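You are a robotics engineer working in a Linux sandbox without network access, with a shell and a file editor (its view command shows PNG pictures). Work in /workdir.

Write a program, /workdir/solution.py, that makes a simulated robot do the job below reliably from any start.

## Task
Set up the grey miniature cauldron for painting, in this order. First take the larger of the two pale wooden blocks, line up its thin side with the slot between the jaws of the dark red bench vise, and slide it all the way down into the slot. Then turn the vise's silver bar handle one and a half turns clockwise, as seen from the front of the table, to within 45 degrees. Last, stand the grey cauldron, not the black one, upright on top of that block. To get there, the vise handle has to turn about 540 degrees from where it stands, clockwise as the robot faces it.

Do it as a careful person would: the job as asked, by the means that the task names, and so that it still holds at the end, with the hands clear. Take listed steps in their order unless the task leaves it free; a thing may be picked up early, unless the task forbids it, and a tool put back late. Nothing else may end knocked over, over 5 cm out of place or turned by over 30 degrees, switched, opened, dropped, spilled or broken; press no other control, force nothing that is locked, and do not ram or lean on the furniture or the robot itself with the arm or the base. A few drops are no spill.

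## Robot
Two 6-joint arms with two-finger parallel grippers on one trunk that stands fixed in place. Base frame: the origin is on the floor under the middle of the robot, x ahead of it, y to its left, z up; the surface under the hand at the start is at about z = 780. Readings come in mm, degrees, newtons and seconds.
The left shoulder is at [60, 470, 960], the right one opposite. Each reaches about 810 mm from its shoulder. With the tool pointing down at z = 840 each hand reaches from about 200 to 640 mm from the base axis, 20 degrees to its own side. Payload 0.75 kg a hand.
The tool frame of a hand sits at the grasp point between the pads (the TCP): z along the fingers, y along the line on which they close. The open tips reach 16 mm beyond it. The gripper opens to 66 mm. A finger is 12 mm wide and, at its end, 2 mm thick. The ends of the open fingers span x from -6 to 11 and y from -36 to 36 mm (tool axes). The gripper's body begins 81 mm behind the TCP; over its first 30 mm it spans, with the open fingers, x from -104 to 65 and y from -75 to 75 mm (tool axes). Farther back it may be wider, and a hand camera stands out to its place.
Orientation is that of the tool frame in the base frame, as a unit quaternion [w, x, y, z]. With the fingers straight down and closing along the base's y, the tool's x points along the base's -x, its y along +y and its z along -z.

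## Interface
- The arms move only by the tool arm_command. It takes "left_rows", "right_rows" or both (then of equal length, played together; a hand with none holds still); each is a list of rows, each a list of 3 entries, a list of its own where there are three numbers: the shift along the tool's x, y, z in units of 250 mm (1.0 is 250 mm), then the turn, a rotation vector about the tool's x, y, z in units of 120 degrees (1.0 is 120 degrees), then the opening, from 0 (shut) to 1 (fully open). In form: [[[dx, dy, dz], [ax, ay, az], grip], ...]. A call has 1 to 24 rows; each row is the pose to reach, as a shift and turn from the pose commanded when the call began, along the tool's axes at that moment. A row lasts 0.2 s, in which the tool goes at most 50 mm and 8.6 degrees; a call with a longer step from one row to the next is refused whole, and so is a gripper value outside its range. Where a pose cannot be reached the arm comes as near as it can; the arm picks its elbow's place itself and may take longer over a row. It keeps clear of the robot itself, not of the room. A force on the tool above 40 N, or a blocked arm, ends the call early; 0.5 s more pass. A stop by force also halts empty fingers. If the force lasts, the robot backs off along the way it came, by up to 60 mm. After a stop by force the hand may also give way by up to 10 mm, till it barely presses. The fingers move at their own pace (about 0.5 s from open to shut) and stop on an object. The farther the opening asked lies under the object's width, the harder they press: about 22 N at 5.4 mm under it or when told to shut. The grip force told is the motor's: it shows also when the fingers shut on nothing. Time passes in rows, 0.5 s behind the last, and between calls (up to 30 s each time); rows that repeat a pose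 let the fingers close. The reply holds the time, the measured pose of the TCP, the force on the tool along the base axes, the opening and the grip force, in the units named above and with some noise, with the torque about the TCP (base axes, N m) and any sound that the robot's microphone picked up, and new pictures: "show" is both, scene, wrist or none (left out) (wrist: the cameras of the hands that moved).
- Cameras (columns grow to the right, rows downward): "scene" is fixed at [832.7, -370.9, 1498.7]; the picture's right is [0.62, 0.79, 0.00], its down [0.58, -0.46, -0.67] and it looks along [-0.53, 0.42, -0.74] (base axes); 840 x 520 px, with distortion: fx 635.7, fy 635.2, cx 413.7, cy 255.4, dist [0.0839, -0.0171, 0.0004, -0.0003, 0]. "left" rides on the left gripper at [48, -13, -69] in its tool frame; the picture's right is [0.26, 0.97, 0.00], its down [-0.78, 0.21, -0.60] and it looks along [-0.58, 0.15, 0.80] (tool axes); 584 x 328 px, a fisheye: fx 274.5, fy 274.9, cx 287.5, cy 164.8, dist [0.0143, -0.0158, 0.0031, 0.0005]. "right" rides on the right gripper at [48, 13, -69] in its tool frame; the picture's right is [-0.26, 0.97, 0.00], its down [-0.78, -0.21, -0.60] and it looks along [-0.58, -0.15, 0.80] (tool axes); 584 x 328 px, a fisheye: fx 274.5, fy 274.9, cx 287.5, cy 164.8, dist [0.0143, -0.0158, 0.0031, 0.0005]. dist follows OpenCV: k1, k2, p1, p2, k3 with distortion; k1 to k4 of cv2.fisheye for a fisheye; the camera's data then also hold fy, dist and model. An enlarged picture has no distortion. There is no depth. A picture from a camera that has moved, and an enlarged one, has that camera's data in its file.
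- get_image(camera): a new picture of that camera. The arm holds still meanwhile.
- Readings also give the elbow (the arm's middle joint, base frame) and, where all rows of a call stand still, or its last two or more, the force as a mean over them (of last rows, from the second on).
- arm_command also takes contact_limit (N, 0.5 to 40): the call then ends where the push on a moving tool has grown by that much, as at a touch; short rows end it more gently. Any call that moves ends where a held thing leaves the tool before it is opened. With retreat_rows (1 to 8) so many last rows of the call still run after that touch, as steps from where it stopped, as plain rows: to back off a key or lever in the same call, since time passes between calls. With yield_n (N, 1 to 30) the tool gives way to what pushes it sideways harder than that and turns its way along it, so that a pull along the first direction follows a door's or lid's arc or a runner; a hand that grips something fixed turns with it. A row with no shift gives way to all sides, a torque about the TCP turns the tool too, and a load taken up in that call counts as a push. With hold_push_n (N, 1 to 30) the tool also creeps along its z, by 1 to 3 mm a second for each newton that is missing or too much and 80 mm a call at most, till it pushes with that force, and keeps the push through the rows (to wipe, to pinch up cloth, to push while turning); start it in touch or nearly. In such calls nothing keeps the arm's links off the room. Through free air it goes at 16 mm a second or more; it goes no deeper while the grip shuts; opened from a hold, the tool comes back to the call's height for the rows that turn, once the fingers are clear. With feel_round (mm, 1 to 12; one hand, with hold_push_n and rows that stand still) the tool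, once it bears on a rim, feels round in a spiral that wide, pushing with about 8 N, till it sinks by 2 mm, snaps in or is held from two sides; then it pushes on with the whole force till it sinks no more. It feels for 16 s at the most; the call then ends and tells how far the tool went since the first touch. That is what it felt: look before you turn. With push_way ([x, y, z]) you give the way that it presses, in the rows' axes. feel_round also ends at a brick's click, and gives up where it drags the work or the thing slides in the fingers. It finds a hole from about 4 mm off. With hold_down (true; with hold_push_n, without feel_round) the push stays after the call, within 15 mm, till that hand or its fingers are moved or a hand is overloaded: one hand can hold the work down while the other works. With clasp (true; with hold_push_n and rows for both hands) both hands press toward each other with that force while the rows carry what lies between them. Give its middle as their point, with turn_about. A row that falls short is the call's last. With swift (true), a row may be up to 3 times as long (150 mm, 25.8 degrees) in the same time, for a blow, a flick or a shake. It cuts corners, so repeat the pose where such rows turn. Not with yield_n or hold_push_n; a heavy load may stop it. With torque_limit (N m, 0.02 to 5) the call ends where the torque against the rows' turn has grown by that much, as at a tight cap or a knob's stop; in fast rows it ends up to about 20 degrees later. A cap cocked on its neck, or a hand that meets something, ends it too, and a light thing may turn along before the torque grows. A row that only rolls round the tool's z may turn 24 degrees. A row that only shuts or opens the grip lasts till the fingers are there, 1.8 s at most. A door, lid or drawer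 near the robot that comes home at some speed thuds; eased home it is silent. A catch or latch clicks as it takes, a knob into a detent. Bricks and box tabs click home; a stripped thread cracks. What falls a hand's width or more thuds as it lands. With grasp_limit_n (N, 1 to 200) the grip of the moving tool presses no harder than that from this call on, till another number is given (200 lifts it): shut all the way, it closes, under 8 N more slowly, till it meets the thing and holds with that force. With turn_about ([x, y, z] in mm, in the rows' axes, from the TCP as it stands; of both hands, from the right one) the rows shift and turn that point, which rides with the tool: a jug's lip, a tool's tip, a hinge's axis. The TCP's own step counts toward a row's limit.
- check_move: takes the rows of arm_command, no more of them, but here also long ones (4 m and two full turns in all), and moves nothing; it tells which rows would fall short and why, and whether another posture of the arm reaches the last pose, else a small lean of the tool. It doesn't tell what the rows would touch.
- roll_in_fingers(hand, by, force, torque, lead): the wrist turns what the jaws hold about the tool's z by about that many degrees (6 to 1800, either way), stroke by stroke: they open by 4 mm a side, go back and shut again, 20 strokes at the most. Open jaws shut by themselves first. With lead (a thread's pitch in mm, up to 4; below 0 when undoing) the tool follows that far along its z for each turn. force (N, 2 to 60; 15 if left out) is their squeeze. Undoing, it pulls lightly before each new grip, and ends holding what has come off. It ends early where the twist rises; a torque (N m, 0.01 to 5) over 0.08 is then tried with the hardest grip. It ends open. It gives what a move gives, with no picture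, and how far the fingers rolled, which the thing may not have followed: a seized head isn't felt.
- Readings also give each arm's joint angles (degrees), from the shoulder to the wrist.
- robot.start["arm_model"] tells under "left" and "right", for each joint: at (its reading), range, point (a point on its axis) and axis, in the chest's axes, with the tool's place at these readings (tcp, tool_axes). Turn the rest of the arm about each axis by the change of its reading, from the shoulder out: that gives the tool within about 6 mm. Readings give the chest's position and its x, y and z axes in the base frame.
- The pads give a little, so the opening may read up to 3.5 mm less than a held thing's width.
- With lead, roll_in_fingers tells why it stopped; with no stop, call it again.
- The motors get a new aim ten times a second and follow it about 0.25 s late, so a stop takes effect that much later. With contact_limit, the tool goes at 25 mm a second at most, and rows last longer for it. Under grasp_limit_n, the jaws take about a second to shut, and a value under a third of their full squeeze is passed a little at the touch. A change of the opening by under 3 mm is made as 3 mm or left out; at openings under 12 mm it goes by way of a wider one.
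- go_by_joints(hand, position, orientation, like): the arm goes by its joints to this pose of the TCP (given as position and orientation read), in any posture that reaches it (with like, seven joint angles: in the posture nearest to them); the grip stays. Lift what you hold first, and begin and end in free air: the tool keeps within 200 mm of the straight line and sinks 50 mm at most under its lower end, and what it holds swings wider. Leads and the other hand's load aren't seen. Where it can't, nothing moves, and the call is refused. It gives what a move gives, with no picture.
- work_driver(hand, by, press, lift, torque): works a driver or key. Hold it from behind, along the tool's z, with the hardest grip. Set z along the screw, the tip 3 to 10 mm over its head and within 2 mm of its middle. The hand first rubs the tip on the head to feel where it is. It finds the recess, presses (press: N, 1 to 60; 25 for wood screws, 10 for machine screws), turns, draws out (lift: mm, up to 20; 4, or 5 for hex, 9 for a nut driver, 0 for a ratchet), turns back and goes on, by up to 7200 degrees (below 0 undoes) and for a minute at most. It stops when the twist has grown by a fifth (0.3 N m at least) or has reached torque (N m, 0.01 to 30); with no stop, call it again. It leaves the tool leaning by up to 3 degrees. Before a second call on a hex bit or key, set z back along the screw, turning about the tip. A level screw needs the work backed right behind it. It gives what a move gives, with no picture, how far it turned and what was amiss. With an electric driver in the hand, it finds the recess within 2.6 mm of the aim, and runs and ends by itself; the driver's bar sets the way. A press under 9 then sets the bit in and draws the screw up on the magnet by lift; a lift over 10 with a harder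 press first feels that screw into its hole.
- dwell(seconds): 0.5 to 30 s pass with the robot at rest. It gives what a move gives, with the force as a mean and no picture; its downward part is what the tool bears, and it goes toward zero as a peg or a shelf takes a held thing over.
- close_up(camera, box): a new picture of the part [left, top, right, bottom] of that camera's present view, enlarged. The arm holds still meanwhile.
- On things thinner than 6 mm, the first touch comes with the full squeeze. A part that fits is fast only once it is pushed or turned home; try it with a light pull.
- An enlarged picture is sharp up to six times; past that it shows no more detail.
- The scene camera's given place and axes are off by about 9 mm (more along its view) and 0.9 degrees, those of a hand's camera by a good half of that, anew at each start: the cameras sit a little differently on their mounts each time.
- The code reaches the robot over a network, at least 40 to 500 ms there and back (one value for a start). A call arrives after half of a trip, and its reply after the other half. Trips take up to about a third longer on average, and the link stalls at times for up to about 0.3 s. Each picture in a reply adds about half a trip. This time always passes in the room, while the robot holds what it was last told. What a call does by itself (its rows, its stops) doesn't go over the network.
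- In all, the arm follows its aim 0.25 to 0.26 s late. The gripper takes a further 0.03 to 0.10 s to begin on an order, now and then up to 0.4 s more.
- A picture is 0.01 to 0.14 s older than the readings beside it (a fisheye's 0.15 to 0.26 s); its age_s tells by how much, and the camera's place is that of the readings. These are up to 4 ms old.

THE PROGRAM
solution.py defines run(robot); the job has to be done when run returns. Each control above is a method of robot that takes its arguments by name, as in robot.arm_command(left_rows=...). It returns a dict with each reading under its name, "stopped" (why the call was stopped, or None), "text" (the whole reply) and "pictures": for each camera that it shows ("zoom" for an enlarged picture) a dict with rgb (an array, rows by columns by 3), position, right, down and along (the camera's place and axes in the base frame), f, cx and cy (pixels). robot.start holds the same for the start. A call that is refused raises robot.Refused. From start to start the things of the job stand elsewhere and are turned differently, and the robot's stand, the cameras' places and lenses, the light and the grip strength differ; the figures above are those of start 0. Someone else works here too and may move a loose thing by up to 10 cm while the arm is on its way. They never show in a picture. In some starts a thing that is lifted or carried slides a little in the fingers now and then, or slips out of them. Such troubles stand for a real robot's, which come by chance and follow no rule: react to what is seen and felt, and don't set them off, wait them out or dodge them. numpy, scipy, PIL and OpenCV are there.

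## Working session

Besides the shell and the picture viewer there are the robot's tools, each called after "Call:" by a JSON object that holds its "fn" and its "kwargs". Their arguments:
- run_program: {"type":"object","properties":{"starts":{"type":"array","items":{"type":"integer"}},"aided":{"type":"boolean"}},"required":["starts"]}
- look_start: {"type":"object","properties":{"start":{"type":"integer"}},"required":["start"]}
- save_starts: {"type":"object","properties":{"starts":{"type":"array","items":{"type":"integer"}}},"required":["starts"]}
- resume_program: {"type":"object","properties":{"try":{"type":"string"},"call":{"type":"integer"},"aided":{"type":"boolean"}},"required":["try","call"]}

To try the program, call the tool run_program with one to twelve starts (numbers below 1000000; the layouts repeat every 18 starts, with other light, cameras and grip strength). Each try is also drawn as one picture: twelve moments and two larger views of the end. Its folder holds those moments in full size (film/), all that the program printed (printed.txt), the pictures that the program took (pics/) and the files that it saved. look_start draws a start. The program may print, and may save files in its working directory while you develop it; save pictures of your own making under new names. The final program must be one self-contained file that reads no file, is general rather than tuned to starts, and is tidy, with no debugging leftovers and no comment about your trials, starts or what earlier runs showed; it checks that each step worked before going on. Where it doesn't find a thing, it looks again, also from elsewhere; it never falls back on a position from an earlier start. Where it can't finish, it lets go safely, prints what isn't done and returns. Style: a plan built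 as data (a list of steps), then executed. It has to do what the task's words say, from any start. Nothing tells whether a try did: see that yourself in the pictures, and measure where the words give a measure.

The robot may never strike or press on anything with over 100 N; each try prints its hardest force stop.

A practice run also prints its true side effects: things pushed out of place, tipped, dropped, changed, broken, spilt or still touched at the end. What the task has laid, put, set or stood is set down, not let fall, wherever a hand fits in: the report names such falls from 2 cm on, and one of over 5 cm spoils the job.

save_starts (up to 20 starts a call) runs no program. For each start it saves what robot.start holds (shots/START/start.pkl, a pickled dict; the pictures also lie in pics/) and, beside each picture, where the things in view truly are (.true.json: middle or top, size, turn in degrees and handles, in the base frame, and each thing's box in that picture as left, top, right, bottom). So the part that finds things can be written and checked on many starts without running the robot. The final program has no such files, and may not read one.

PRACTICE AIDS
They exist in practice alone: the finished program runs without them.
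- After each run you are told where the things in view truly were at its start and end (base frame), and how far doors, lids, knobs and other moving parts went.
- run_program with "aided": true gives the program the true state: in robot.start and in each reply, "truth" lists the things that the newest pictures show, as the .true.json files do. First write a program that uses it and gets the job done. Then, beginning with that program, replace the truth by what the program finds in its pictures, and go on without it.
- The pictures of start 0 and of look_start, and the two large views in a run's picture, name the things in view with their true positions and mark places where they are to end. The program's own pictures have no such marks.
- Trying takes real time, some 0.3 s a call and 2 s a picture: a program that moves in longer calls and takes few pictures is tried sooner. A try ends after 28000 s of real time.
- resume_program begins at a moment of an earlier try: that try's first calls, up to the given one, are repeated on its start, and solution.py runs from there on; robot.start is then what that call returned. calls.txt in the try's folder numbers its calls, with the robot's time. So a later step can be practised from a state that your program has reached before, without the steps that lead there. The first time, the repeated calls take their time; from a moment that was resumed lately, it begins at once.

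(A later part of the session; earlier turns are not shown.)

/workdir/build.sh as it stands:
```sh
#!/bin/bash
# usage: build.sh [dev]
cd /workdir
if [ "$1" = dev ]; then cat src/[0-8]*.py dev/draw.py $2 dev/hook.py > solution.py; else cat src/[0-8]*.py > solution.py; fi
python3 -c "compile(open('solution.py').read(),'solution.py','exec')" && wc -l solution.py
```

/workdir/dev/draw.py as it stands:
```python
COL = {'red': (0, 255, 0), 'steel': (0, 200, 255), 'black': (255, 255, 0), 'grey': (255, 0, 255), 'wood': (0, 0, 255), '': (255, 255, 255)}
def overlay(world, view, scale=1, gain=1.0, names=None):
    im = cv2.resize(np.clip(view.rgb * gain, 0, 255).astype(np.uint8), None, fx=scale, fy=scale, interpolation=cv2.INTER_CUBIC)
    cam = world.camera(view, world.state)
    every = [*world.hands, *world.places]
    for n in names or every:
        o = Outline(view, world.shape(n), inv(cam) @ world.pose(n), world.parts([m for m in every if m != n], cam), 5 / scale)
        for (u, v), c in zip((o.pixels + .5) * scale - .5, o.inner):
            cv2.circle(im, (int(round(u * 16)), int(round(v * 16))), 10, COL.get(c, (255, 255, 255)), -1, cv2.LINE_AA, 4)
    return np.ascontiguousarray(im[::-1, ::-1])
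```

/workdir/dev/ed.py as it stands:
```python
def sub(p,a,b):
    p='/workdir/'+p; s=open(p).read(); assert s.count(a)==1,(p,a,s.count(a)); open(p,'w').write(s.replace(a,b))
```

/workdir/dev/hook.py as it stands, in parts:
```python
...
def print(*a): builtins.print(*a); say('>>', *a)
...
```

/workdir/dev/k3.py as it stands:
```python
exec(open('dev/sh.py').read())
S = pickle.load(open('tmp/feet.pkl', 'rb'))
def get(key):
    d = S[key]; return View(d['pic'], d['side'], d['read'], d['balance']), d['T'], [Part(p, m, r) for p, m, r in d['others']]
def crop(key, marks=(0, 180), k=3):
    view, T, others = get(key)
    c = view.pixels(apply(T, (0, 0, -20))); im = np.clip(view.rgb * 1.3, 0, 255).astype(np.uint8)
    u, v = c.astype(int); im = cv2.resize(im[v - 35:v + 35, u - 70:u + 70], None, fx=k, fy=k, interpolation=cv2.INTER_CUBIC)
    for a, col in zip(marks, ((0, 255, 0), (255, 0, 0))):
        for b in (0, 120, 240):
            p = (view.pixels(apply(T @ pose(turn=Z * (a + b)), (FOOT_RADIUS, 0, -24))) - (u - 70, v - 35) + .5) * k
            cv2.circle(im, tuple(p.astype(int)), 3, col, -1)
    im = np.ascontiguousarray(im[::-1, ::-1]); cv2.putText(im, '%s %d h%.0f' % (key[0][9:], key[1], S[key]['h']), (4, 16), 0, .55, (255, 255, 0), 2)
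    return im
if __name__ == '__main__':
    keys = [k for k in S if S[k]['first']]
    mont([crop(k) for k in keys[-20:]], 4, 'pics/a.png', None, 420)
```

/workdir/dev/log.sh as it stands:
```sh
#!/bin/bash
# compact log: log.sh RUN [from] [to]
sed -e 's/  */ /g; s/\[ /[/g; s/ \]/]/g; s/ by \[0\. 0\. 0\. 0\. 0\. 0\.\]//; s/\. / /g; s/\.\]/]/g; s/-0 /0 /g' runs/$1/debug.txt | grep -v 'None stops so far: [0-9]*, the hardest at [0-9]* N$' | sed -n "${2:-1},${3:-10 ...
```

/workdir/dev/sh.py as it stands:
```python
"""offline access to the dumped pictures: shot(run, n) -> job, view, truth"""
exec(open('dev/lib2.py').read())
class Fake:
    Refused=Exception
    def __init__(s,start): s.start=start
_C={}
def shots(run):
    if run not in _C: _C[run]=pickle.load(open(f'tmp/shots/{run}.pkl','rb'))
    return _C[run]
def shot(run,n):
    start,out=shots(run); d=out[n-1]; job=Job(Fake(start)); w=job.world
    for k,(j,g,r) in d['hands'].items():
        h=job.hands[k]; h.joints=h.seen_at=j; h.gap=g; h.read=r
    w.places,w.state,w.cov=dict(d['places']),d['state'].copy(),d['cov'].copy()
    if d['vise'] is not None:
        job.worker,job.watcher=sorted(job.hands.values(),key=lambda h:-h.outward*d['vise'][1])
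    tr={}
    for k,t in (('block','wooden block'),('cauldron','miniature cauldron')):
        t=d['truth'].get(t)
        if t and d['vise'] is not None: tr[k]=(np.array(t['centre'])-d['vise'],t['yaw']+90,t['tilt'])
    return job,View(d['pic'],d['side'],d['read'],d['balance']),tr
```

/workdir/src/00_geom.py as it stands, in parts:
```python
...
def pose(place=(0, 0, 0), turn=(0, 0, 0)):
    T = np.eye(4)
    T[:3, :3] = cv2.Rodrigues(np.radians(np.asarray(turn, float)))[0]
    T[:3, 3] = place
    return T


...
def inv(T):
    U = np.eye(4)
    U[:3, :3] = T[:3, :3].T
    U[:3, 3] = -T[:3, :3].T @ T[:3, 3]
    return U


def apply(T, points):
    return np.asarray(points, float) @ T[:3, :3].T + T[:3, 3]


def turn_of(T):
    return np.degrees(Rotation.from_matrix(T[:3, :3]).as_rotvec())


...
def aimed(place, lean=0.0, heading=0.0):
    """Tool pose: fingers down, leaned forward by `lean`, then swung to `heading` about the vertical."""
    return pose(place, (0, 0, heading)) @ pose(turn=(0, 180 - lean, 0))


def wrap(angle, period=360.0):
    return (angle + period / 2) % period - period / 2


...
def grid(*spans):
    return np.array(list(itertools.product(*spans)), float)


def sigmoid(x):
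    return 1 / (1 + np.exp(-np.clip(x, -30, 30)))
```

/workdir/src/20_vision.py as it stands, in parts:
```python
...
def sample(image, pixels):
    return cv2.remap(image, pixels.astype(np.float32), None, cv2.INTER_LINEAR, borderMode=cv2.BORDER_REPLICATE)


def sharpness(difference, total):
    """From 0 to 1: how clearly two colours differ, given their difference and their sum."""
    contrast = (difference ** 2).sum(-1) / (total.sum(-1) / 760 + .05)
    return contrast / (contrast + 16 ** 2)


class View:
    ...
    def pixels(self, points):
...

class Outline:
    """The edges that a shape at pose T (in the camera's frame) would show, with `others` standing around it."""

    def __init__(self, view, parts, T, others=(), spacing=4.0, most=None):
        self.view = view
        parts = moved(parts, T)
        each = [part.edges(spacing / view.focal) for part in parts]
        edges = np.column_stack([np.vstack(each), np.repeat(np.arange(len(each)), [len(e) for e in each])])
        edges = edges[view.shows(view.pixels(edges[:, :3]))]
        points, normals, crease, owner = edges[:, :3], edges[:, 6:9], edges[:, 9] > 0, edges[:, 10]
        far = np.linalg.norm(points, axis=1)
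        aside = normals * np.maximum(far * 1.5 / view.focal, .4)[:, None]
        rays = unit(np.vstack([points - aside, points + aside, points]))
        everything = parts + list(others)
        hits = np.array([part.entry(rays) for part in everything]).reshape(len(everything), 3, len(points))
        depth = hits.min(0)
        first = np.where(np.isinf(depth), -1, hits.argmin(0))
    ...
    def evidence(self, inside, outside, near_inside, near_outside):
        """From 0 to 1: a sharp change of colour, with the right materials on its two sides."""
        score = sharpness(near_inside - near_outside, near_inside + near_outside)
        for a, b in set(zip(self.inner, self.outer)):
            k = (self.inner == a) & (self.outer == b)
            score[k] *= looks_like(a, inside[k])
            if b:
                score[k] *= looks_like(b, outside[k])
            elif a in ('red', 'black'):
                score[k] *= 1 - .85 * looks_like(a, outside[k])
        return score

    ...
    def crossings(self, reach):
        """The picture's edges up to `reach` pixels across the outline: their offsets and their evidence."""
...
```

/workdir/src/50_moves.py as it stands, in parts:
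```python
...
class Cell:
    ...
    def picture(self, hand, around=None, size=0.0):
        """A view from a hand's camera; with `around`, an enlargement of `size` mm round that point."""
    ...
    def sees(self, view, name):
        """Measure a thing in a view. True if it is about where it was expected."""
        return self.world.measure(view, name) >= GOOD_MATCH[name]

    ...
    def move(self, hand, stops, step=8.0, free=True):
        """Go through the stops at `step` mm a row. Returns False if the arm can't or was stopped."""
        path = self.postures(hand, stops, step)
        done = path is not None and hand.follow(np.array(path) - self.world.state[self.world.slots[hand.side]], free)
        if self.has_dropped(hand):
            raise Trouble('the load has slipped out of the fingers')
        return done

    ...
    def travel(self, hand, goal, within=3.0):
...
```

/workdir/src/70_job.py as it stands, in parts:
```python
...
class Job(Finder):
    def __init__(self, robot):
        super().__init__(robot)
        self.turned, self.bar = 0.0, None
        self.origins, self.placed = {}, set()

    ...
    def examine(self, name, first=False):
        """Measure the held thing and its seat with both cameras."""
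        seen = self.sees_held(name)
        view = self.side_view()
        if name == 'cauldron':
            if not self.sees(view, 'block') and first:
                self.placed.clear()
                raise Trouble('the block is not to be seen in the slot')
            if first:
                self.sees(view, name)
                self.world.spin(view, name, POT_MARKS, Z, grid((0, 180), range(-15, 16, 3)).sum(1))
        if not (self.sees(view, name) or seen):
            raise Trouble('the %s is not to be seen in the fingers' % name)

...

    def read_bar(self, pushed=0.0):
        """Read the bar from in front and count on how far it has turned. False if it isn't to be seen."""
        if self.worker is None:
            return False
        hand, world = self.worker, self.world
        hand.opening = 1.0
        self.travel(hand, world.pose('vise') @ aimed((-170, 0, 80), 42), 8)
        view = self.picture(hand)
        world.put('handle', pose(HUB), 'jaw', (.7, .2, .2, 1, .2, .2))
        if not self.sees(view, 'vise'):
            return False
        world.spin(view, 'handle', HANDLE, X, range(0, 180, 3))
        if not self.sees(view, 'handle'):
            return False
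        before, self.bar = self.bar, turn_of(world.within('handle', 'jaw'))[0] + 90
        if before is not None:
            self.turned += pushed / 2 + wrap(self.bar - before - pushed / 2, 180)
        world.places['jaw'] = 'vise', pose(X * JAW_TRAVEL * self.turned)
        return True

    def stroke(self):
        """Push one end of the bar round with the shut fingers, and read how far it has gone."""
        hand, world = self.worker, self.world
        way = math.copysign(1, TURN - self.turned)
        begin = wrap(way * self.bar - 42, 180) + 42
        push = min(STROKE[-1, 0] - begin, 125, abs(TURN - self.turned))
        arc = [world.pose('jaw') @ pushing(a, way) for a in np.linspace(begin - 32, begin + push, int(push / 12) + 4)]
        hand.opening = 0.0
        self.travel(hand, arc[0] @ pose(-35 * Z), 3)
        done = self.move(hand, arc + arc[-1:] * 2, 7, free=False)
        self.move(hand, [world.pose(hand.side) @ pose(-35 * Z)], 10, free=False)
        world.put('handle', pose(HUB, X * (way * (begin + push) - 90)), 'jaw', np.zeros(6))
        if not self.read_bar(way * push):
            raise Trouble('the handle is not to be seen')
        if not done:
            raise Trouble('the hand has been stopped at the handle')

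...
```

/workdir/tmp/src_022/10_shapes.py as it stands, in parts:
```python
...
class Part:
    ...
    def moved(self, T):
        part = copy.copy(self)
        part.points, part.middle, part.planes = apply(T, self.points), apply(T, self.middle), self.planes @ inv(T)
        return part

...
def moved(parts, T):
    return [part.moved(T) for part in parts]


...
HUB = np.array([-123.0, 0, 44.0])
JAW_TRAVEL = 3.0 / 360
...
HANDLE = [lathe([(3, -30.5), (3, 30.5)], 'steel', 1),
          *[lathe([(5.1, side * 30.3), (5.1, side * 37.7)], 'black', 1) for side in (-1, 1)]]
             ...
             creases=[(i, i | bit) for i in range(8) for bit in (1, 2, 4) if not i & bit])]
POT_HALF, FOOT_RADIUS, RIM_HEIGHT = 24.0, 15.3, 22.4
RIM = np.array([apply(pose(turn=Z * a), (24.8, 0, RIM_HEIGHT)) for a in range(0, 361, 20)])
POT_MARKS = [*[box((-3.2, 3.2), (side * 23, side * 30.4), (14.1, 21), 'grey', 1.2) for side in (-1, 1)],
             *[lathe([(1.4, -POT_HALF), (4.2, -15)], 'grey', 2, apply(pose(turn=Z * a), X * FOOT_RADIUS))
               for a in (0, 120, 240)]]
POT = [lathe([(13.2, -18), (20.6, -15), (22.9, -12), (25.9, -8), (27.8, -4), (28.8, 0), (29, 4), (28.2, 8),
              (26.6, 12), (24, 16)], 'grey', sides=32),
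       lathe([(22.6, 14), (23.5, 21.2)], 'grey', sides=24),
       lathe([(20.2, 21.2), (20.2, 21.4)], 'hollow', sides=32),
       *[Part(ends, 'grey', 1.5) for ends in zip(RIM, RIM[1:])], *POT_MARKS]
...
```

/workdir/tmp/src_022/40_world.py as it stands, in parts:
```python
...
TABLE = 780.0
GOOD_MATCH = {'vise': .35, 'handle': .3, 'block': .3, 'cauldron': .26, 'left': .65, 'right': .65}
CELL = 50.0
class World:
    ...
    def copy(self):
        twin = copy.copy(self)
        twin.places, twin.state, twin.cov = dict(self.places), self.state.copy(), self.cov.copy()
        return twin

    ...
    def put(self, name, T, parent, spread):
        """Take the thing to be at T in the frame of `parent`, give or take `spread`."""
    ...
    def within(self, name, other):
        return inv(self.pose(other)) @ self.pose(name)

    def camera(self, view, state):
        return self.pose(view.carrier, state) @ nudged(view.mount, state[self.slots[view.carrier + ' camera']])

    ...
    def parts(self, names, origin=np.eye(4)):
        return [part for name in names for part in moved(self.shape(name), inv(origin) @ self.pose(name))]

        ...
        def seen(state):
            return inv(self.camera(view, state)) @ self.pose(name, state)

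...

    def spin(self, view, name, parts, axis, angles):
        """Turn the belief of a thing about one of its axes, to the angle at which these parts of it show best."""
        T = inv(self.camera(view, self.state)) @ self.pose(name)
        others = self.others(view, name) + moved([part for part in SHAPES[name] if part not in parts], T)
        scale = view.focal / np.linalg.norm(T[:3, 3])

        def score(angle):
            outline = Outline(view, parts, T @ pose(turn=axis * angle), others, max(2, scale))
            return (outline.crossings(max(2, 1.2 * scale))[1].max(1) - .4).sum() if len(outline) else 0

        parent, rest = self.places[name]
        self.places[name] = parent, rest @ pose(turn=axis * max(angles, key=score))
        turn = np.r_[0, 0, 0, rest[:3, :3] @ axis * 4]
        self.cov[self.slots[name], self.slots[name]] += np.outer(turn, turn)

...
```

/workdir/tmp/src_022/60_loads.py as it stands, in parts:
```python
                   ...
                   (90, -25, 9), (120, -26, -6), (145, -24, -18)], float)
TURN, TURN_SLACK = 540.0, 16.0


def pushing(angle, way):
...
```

View /workdir/pics/a.png

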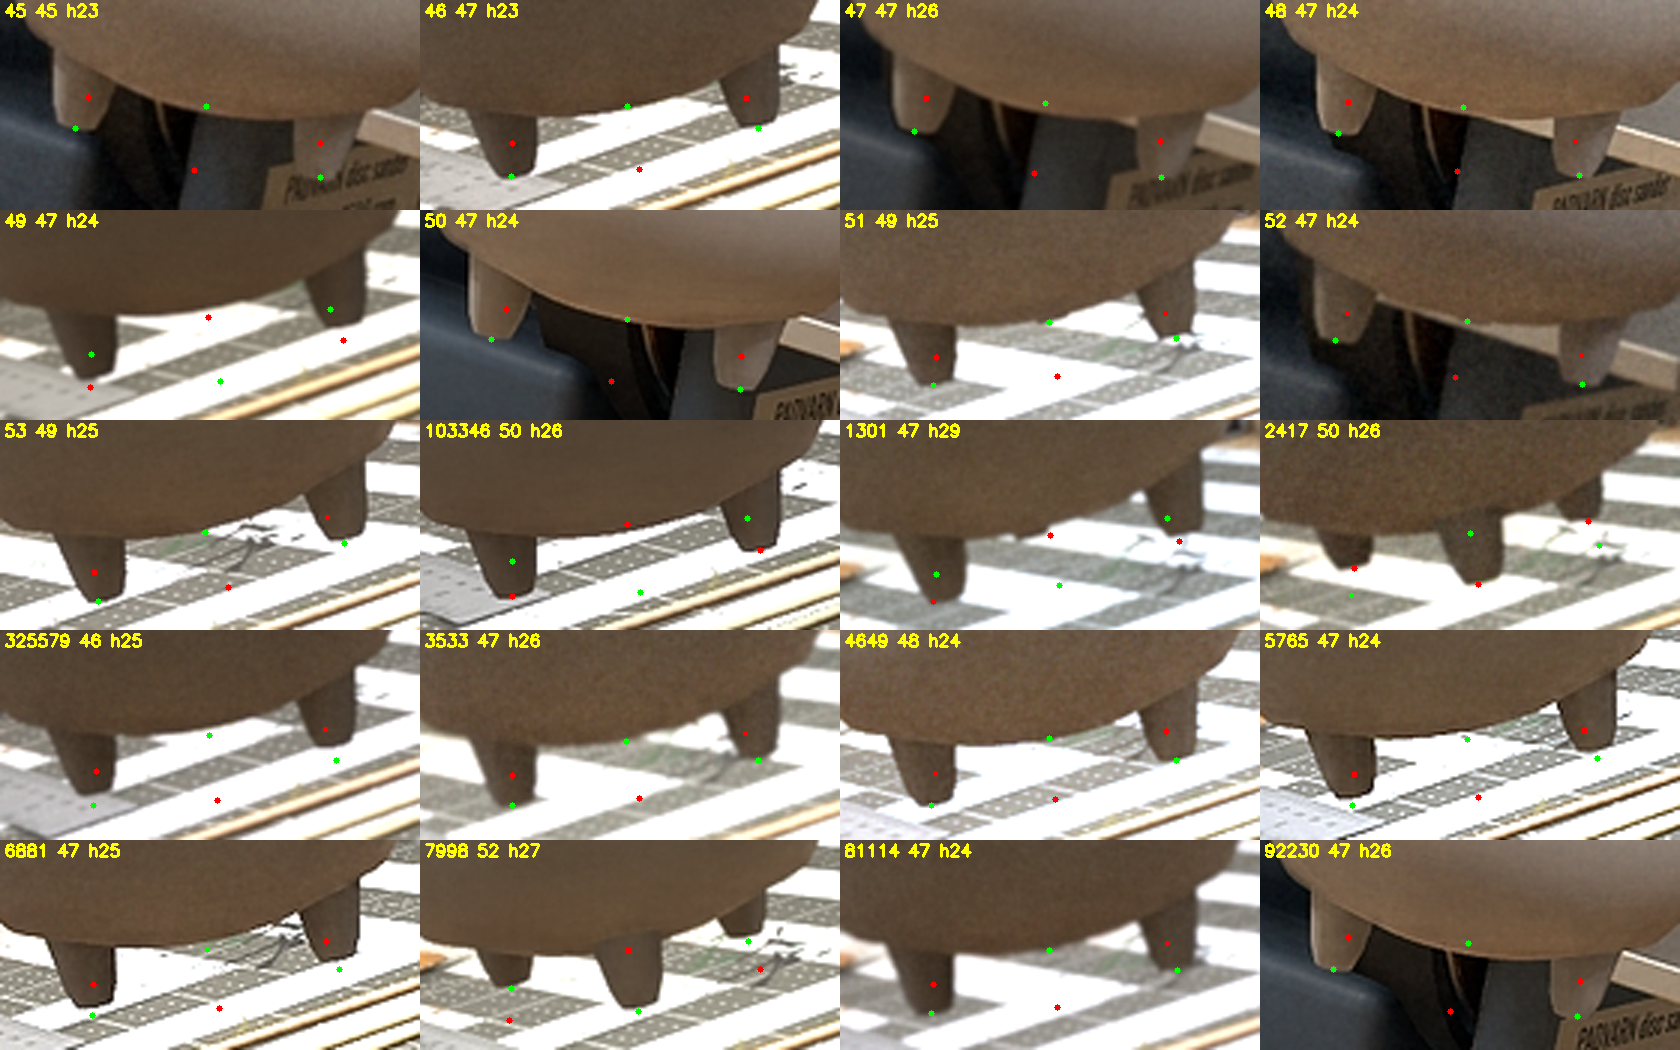

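```bash
cd /workdir; export OMP_NUM_THREADS=1; cat > dev/k4.py <<'EOF'
import sys; __name__ = 'x'
exec(open('dev/k3.py').read())
FLIP = {('023_start49', 47), ('024_start103346', 50), ('024_start1301', 47), ('024_start2417', 50)}
keys = [k for k in S if (S[k]['first'] or ('2417' not in k[0] and S[k]['h'] > 9))]
angles = grid((0, 180), range(-15, 16, 3)).sum(1)
def outlines(key):
    view, T, others = get(key); others = others + moved([p for p in POT if p not in POT_MARKS], T)
    scale = view.focal / np.linalg.norm(T[:3, 3])
    return view, T, scale, [Outline(view, POT_MARKS, T @ pose(turn=Z * a), others, max(2, scale)) for a in angles]
def old(view, T, scale, o): return (o.crossings(max(2, 1.2 * scale))[1].max(1) - .4).sum()
def bare(cut):
    def f(view, T, scale, o):
        o = copy.copy(o); o.evidence = lambda i, u, a, b: sharpness(a - b, a + b)
        return (o.crossings(max(2, 1.2 * scale))[1].max(1) - cut).sum()
    return f
def alike(cut, tol):
    def f(view, T, scale, o):
        root = view.pixels(o.points + T[:3, 2] * 7)
        own = np.median(sample(view.soft, root[None])[0], axis=0)
        o = copy.copy(o)
        def ev(i, u, a, b):
            d = lambda c: np.linalg.norm(np.log((c + 15) / (own + 15)), axis=-1)
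            return sharpness(a - b, a + b) * sigmoid((d(u) - d(i) - tol) / .08)
        o.evidence = ev
        return (o.crossings(max(2, 1.2 * scale))[1].max(1) - cut).sum()
    return f
V = dict(old=old, bare4=bare(.4), bare6=bare(.6), bare7=bare(.7), al4=alike(.4, .1), al5=alike(.5, .1))
print(' ' * 18, *['%-10s' % v for v in V])
for key in keys:
    view, T, scale, os_ = outlines(key); right = (angles > 90) == (key in FLIP); line = []
    for f in V.values():
        s = np.array([f(view, T, scale, o) if len(o) else 0 for o in os_])
        line.append('%5.1f %3d ' % (s[right].max() - s[~right].max(), wrap(angles[right][s[right].argmax()], 180)))
    if S[key]['first'] or '-a' in sys.argv: print('%-8s %3d h%-4.0f' % (key[0][9:], key[1], S[key]['h']), *line)
EOF
python3 dev/k4.py
```

```text
                   old        bare4      bare6      bare7      al4        al5       
44        48 h27     4.9   3    9.3   3    9.5   3    9.3   3   15.6  -3   15.5  -3 
45        45 h23     6.9  -6    8.3  -3    8.7  -3    8.9  -3   12.4  -3   12.5  -3 
46        47 h23     4.5   3    9.8   3    9.8   3    9.8   3   17.5   3   17.6   3 
47        47 h26     9.6   0   10.9   0   10.8   0   10.7   0   14.7   0   14.5   0 
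48        47 h24     8.7  -3    8.4  -3    8.4  -3    8.4  -3   12.2  -3   12.2  -3 
49        47 h24     8.3  12   12.1  12   12.7   9   13.0   9   18.6   0   18.7   0 
50        47 h24     7.8  -6    9.3  -6    9.7  -6    9.9  -6   17.9   0   18.1   0 
51        49 h25     8.5   0   12.9   0   12.5   0   12.3   0   20.6   0   20.4   0 
52        47 h24     7.1   0   11.7   0   10.7   0   10.2   0   14.7   0   14.3   0 
53        49 h25     4.7   0   10.6   3   10.4   3   10.2   3   14.5   0   14.4   0 
103346    50 h26     8.4   0   12.9   0   13.1   0   13.1   0   19.3   0   19.4   0 
1301      47 h29     8.5   9   14.7   9   14.5   9   14.4   9   19.3   9   19.1   9 
2417      50 h26    -0.2   0    8.5   3    8.7   3    8.8   3   17.9   3   18.0   3 
325579    46 h25     7.4   3   11.1   3   11.5   3   11.6   3   17.2   6   17.3   6 
3533      47 h26     7.2   0   13.9   0   13.3   0   12.9   0   23.1   0   23.0   0 
4649      48 h24     4.9   3    9.5   3    9.7   3    9.8   3   16.4   0   16.6   0 
5765      47 h24     3.4   6    6.8   6    7.2   6    7.4   6   16.4   3   16.5   3 
6881      47 h25     5.6   6    7.8   0    8.4   0    8.7   0   13.5   0   13.8   0 
7998      52 h27     0.3   0    4.9   0    4.9   0    4.6   0   13.5   0   13.5   0 
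81114     47 h24     9.0   0   16.7   0   15.7   0   15.2   0   24.5   0   24.1   0 
92230     47 h26     5.5  -3    9.2  -3    9.2  -3    9.2  -3   12.4  -3   12.1  -3 
```

```bash
cd /workdir; export OMP_NUM_THREADS=1; cat > dev/k5.py <<'EOF'
import sys; __name__ = 'x'
exec(open('dev/k3.py').read())
FLIP = {('023_start49', 47), ('024_start103346', 50), ('024_start1301', 47), ('024_start2417', 50)}
keys = [k for k in S if (S[k]['first'] or ('2417' not in k[0] and S[k]['h'] > 9))]
angles = grid((0, 180), range(-27, 30, 3)).sum(1)
def run1(key, parts, z, tol=.1, reach=1.2):
    view, T, others = get(key); others = others + moved([p for p in POT if p not in parts], T)
    scale = view.focal / np.linalg.norm(T[:3, 3]); s = []
    own = sample(view.soft, view.pixels(apply(T, [[(0, 0, z)]])))[0, 0]
    def ev(i, u, a, b):
        d = lambda c: np.linalg.norm(np.log((c + 15) / (own + 15)), axis=-1)
        return sharpness(a - b, a + b) * sigmoid((d(u) - d(i) - tol) / .08)
    for a in angles:
        o = Outline(view, parts, T @ pose(turn=Z * a), others, max(2, scale)); o.evidence = ev
        s.append((o.crossings(max(2, reach * scale))[1].max(1) - .4).sum() if len(o) else 0)
    s = np.array(s); right = np.abs(wrap(angles - 180 * (key in FLIP), 120)) < 20
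    return '%5.1f %3d ' % (s[right].max() - s[~right].max(), wrap(angles[right][s[right].argmax()], 180))
for key in keys:
    print('%-8s %3d h%-4.0f' % (key[0][9:], key[1], S[key]['h']), run1(key, POT_MARKS, -14), run1(key, POT_MARKS[2:], -14), run1(key, POT_MARKS[2:], -17), run1(key, POT_MARKS[2:], -14, reach=.8), end=' | ' if S[key]['first'] else '\n')
EOF
python3 dev/k5.py
```

```text
44        48 h27    15.6   3   15.0   3   15.0   3   14.8   0  | 45        45 h23    11.4  -3   13.4  -3   13.3  -3   12.3   0  | 45        47 h12     9.5   9   10.1   6    9.5   6   11.2   6 
46        47 h23    17.2   3   15.9   3   15.9   3   15.8   6  | 46        49 h13    17.2   0   14.0  -3   14.3  -3   14.5  -3 
47        47 h26    14.9   0   15.0   0   15.0   0   13.8   3  | 47        49 h13    11.3   3   10.3  -3    9.5   0   10.9   3 
48        47 h24    12.2  -3   12.2  -3   11.8  -3   11.5   0  | 48        49 h13     8.8   0    8.5   0    7.9   0    8.8   3 
49        47 h24    18.3   0   11.8  12   11.8  12   10.6   6  | 49        49 h14    19.4  -6   17.8  -6   17.8  -6   18.5  -6 
50        47 h24    18.1   0   15.0  -6   14.8  -6   16.4  -3  | 50        49 h11    12.7   3   11.2   6   11.3   6   12.8   3 
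51        49 h25    20.8   0   18.7   0   18.6   0   17.0   3  | 51        51 h12    17.5   0   14.8   0   14.9   0   13.1   0 
52        47 h24    14.3   0   14.4   0   14.3   0   13.0  -3  | 52        49 h12     3.6  12    3.8   9    2.8   9    5.3   3 
53        49 h25    14.5   0   14.0   6   14.0   6   17.7   6  | 53        51 h12    14.1   3   13.1   6   13.3   6   15.9   3 
53        55 h25    13.7   0   12.9   3   12.9   3   15.3   3 
103346    50 h26    18.8   0   16.0   0   16.0   0   18.8   0  | 103346    52 h11    22.0   3   16.3   0   16.5   0   15.2   0 
1301      47 h29    18.8   9   19.9  12   19.9  12   20.6   9  | 1301      49 h13    17.2  -3   15.4  -3   15.4  -3   17.0   0 
2417      50 h26    17.9   3   17.9   3   17.9   3   18.2   3  | 325579    46 h25    17.1   6    9.5   6    9.5   6   12.2   3  | 325579    48 h14    16.9   0   15.2   0   15.2   0   14.2   0 
3533      47 h26    23.3   0   17.7   6   17.6   6   23.8   3  | 3533      49 h12    17.0   3   13.6   3   13.6   3   15.2   3 
4649      48 h24    15.4   0   14.5   3   14.5   3   14.5   3  | 4649      50 h13    15.2   0   15.6  -6   15.7  -6   18.7  -3 
5765      47 h24    16.2   3   13.7   0   13.7   0   12.4   3  | 5765      49 h11    16.6   0   12.6  -6   12.9  -3   14.6  -3 
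6881      47 h25    13.5   0   13.0   0   13.0   0   11.4   3  | 6881      49 h15    18.2  -6   14.2  -6   14.4  -6   15.0  -3 
7998      52 h27    13.5   0   13.5   0   13.5   0   18.8   0  | 7998      54 h13    12.4   0   12.4   0   12.4   0   17.0   0 
81114     47 h24    24.7   0   20.2   0   20.2   0   21.2   0  | 81114     49 h9     19.7   0   16.8   0   16.9   0   17.7   0 
92230     47 h26    11.1  -3   14.4  -3   14.2  -3   12.5   0  | 92230     49 h15    13.1   0   12.5   3   11.9   3   10.8   3 
```

```bash
cd /workdir; for r in 023_start44 023_start46 023_start49 023_start53 024_start5765 024_start6881 024_start3533 023_start47 023_start52; do echo "## $r"; dev/log.sh $r | awk '/== lower cauldron/{c=1} /== end lower/{if(c)print; c=0} c' | grep -E 'move|ease|end lower' | sed -e 's/ F \[.*//; s/ to \[[^]]*\]//' | tr '\n' ';' | cut -c1-700; echo; done
```

```text
## 023_start44
 move l 4 off [-1.7 1 -8.4] q [30 42 65 14 29 -20]; ease 5 [-2 0.2 4.8] -> [-0.7 3.1 4.8] in 1; ease 1 [-0.3 2.4 5] -> [0.6 2.8 -0.2] in 5;== end lower True [1.1 1.8 0.1 0.1 0.8 0.5];

## 023_start46
 move l 3 off [-0.4 -1.5 0.2] q [29 45 58 15 38 -25]; ease 5 [-0.2 -2.6 13.1] -> [-0.1 -4.1 4.4] in 7; ease 1 [0.4 -5 4.4] -> [0.1 -4.8 -0.6] in 1;== end lower True [0.5 -5.5 -0.3 -0.4 -0.2 -0.7];

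## 023_start49
 move l 4 off [-1.1 -0.5 -0.7] q [25 43 62 33 36 -41]; ease 5 [-0.3 -1.3 13.9] -> [0.5 -2.4 3.8] in 9; ease 1 [1.1 -3.2 4.4] -> [0.2 -5 0.3] in 3;== end lower False [0.6 -6.2 0.8 -0.4 -0.6 -2.3]; move l 3 off [0.4 0.2 -0.2] q [27 42 63 27 32 -32]; ease 5 [0.6 -0.8 13.1] -> [0.1 -2.4 7.9] in 6; ease 1 [0.2 -3.4 8.1] -> [0.5 -4 4.2] in 4; ease 1 [0.6 -4.9 4.6] -> [0.2 -4.6 0] in 2;== end lower True [0.5 -5.7 0.3 -1.9 -1.8 -0.4];

## 023_start53
 move l 4 off [-0.6 -0.4 -0.4] q [28 43 61 17 35 -22]; ease 5 [0.1 -1.7 11.8] -> [0 -5.3 4.3] in 5;== end lower False [0 -6.2 4.3 -1.9 -0.9 -0.5]; move l 4 off [-0.1 -0.5 0.1] q [28 44 58 14 39 -20]; ease 5 [0.2 -0.7 12.4] -> [-0.2 -0.1 4.7] in 2; ease 1 [0.1 -0.8 4.4] -> [0.3 -0.6 0.9] in 1;== end lower True [0.5 -0.9 0 0.1 0.3 -0.3];

## 024_start5765
 move l 3 off [-2.5 1 -2.7] q [28 41 66 22 30 -28]; ease 5 [-2.4 0 11.3] -> [-0.6 6.5 4.4] in 8; ease 1 [0 5.5 4.5] -> [-0.6 7.8 -0.9] in 3;== end lower False [0 6.7 -0.5 0.2 0.7 0.5]; move l 4 off [1.8 0 4.5] q [29 41 66 14 27 -18]; ease 5 [2.5 -1.1 17.9] -> [0.5 -1.2 8.7] in 12;== end lower False [1 -2.2 9 -1.2 -1.2 0.5]; move l 4 off [0.5 1.2 -0.9] q [28 41 65 19 29 -25]; ease 5 [1 0.5 11.8] -> [0.5 3.4 2] in 6; ease 1 [1 2.5 2] -> [0.1 4.4 0.2] in 1;== end lower True [0.8 3.2 0.4 0.5 0.2 0.8];

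## 024_start6881
 move l 4 off [0.1 0.3 2] q [28 42 64 24 30 -32]; ease 5 [0.6 -0.8 15.4] -> [0 -3 3.8] in 7; ease 1 [0.4 -4 5] -> [0.5 -3.8 -1.2] in 2;== end lower True [0.7 -4.9 -0.4 -0.3 -0.4 -0.1];

## 024_start3533
 move l 4 off [-1.1 -1.8 -0.9] q [29 41 66 16 28 -20]; ease 5 [-0.9 -2.5 12.4] -> [0.1 6.3 2] in 11; ease 1 [0.6 5 2.5] -> [-0.4 4 0.5] in 5;== end lower True [0.2 3.1 0.8 -0.3 0.7 0.9];

## 023_start47
 move r 4 off [-0.3 1.5 0.5] q [28 48 62 60 33 -76]; ease 5 [0.1 1.3 13.1] -> [0.4 2.4 3.1] in 4; ease 1 [0.8 1.8 3] -> [0.6 4.7 0.4] in 6;== end lower True [0.7 4.2 0 0.2 -0.1 0];

## 023_start52
 move r 3 off [0.5 -0.8 -0.1] q [26 46 65 66 31 -82]; ease 5 [-0.8 -0.9 11.9] -> [0.1 -1.8 4.6] in 5; ease 1 [-1 -2.3 3.7] -> [0.6 -3.5 0] in 4;== end lower True [-0.3 -3.9 -0.2 0.3 0.7 -1.4];
```

```bash
cd /workdir; cat > tmp/e.py <<'EOF'
exec(open('/workdir/dev/ed.py').read())
sub('src/40_world.py', "{'vise': .35,", "{'vise': .28,")
sub('src/20_vision.py', '''class Outline:
    """The edges that a shape at pose T (in the camera's frame) would show, with `others` standing around it."""

    def __init__(self, view, parts, T, others=(), spacing=4.0, most=None):
        self.view = view
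''', '''class Outline:
    """The edges that a shape at pose T (in the camera's frame) would show, with `others` standing around it.

    Where the shape's `colour` in this light is known, it takes the place of what its materials usually look like.
    """

    def __init__(self, view, parts, T, others=(), spacing=4.0, most=None, colour=None):
        self.view, self.colour = view, colour
''')
sub('src/20_vision.py', '''        score = sharpness(near_inside - near_outside, near_inside + near_outside)
''', '''        score = sharpness(near_inside - near_outside, near_inside + near_outside)
        if self.colour is not None:
            unlike = np.linalg.norm(np.log((np.array([inside, outside]) + 15) / (self.colour + 15)), axis=-1)
            return score * sigmoid((unlike[1] - unlike[0] - .1) / .08)
''')
sub('src/40_world.py', '''    def spin(self, view, name, parts, axis, angles):
        """Turn the belief of a thing about one of its axes, to the angle at which these parts of it show best."""
        T = inv(self.camera(view, self.state)) @ self.pose(name)
''', '''    def spin(self, view, name, parts, axis, angles, swatch=None):
        """Turn the belief of a thing about one of its axes, to the angle at which these parts of it show best.

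        `swatch` is a point of the thing that has the same colour in the picture as those parts.
        """
        T = inv(self.camera(view, self.state)) @ self.pose(name)
        colour = None if swatch is None else sample(view.soft, view.pixels(apply(T, [[swatch]])))[0, 0]
''')
sub('src/40_world.py', "others, max(2, scale))", "others, max(2, scale), colour=colour)")
sub('src/70_job.py', "self.world.spin(view, name, POT_MARKS, Z, grid((0, 180), range(-15, 16, 3)).sum(1))",
    "self.world.spin(view, name, POT_MARKS, Z, grid((0, 180), range(-27, 30, 3)).sum(1), UNDERSIDE)")
sub('src/10_shapes.py', "POT_HALF, FOOT_RADIUS, RIM_HEIGHT = 24.0, 15.3, 22.4\n", "POT_HALF, FOOT_RADIUS, RIM_HEIGHT = 24.0, 15.3, 22.4\nUNDERSIDE = -14 * Z\n")
sub('src/70_job.py', "self.turned, self.bar = 0.0, None", "self.turned, self.pushed, self.bar = 0.0, 0.0, None")
s = open('/workdir/src/70_job.py').read()
i, j = s.index("    def read_bar("), s.index("    def stroke(")
s = s[:i] + '''    def sees_bar(self, stand):
        hand, world = self.worker, self.world
        hand.opening = 1.0
        self.travel(hand, world.pose('vise') @ stand, 8)
        view = self.picture(hand)
        world.put('handle', pose(HUB), 'jaw', (.7, .2, .2, 1, .2, .2))
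        if not self.sees(view, 'vise'):
            return False
        world.spin(view, 'handle', HANDLE, X, range(0, 180, 3))
        return self.sees(view, 'handle')

    def read_bar(self):
        """Read the bar from in front and count on how far it has turned. False if it isn't to be seen.

        The bar looks the same after half a turn; of those angles, the one within the last push counts.
        """
        if self.worker is None or not any(self.sees_bar(stand) for stand in BAR_STANDS):
            return False
        before, self.bar = self.bar, turn_of(self.world.within('handle', 'jaw'))[0] + 90
        if before is not None:
            self.turned += self.pushed / 2 + wrap(self.bar - before - self.pushed / 2, 180)
        self.pushed = 0.0
        self.world.places['jaw'] = 'vise', pose(X * JAW_TRAVEL * self.turned)
        return True

''' + s[j:]
open('/workdir/src/70_job.py', 'w').write(s)
sub('src/70_job.py', """        done = self.move(hand, arc + arc[-1:] * 2, 7, free=False)
""", """        self.pushed = way * push
        done = self.move(hand, arc + arc[-1:] * 2, 7, free=False)
""")
sub('src/70_job.py', "if not self.read_bar(way * push):", "if not self.read_bar():")
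sub('src/60_loads.py', "TURN, TURN_SLACK = 540.0, 16.0\n", "TURN, TURN_SLACK = 540.0, 16.0\nBAR_STANDS = [aimed((-170, 0, 80), 42), aimed((-180, 0, 120), 30), aimed((-205, 0, 105), 42)]\n")
EOF
python3 tmp/e.py; ./build.sh dev; awk 'length > 120 {print FILENAME": "FNR": "length}' src/*.py; grep -h "^ *vise 0\.[0-3]" runs/02[134]*/debug.txt | grep -v trial | awk '{print $2}' | sort | uniq -c | tr '\n' ' '
```

```text
1593 solution.py
```

```bash
cd /workdir; grep -hE "^ *vise +0\.[0-3]" runs/02[134]*/debug.txt | grep -v trial | awk '{print $2}' | sort | uniq -c | awk '{printf "%s:%s ", $2, $1}'; cat > tmp/x.py <<'EOF'

import os
_k = {'45': 1, '46': 1, '47': 2, '49': 2}.get(os.getcwd().split('start')[-1], 0)
BAR_STANDS[:] = BAR_STANDS[_k:] + BAR_STANDS[:_k]
EOF
./build.sh dev tmp/x.py
```

```text
0.00:110 0.07:1 0.25:1 0.31:2 0.32:3 0.33:4 0.34:3 0.35:2 0.36:8 0.37:4 0.38:5 0.39:16 1597 solution.py
```

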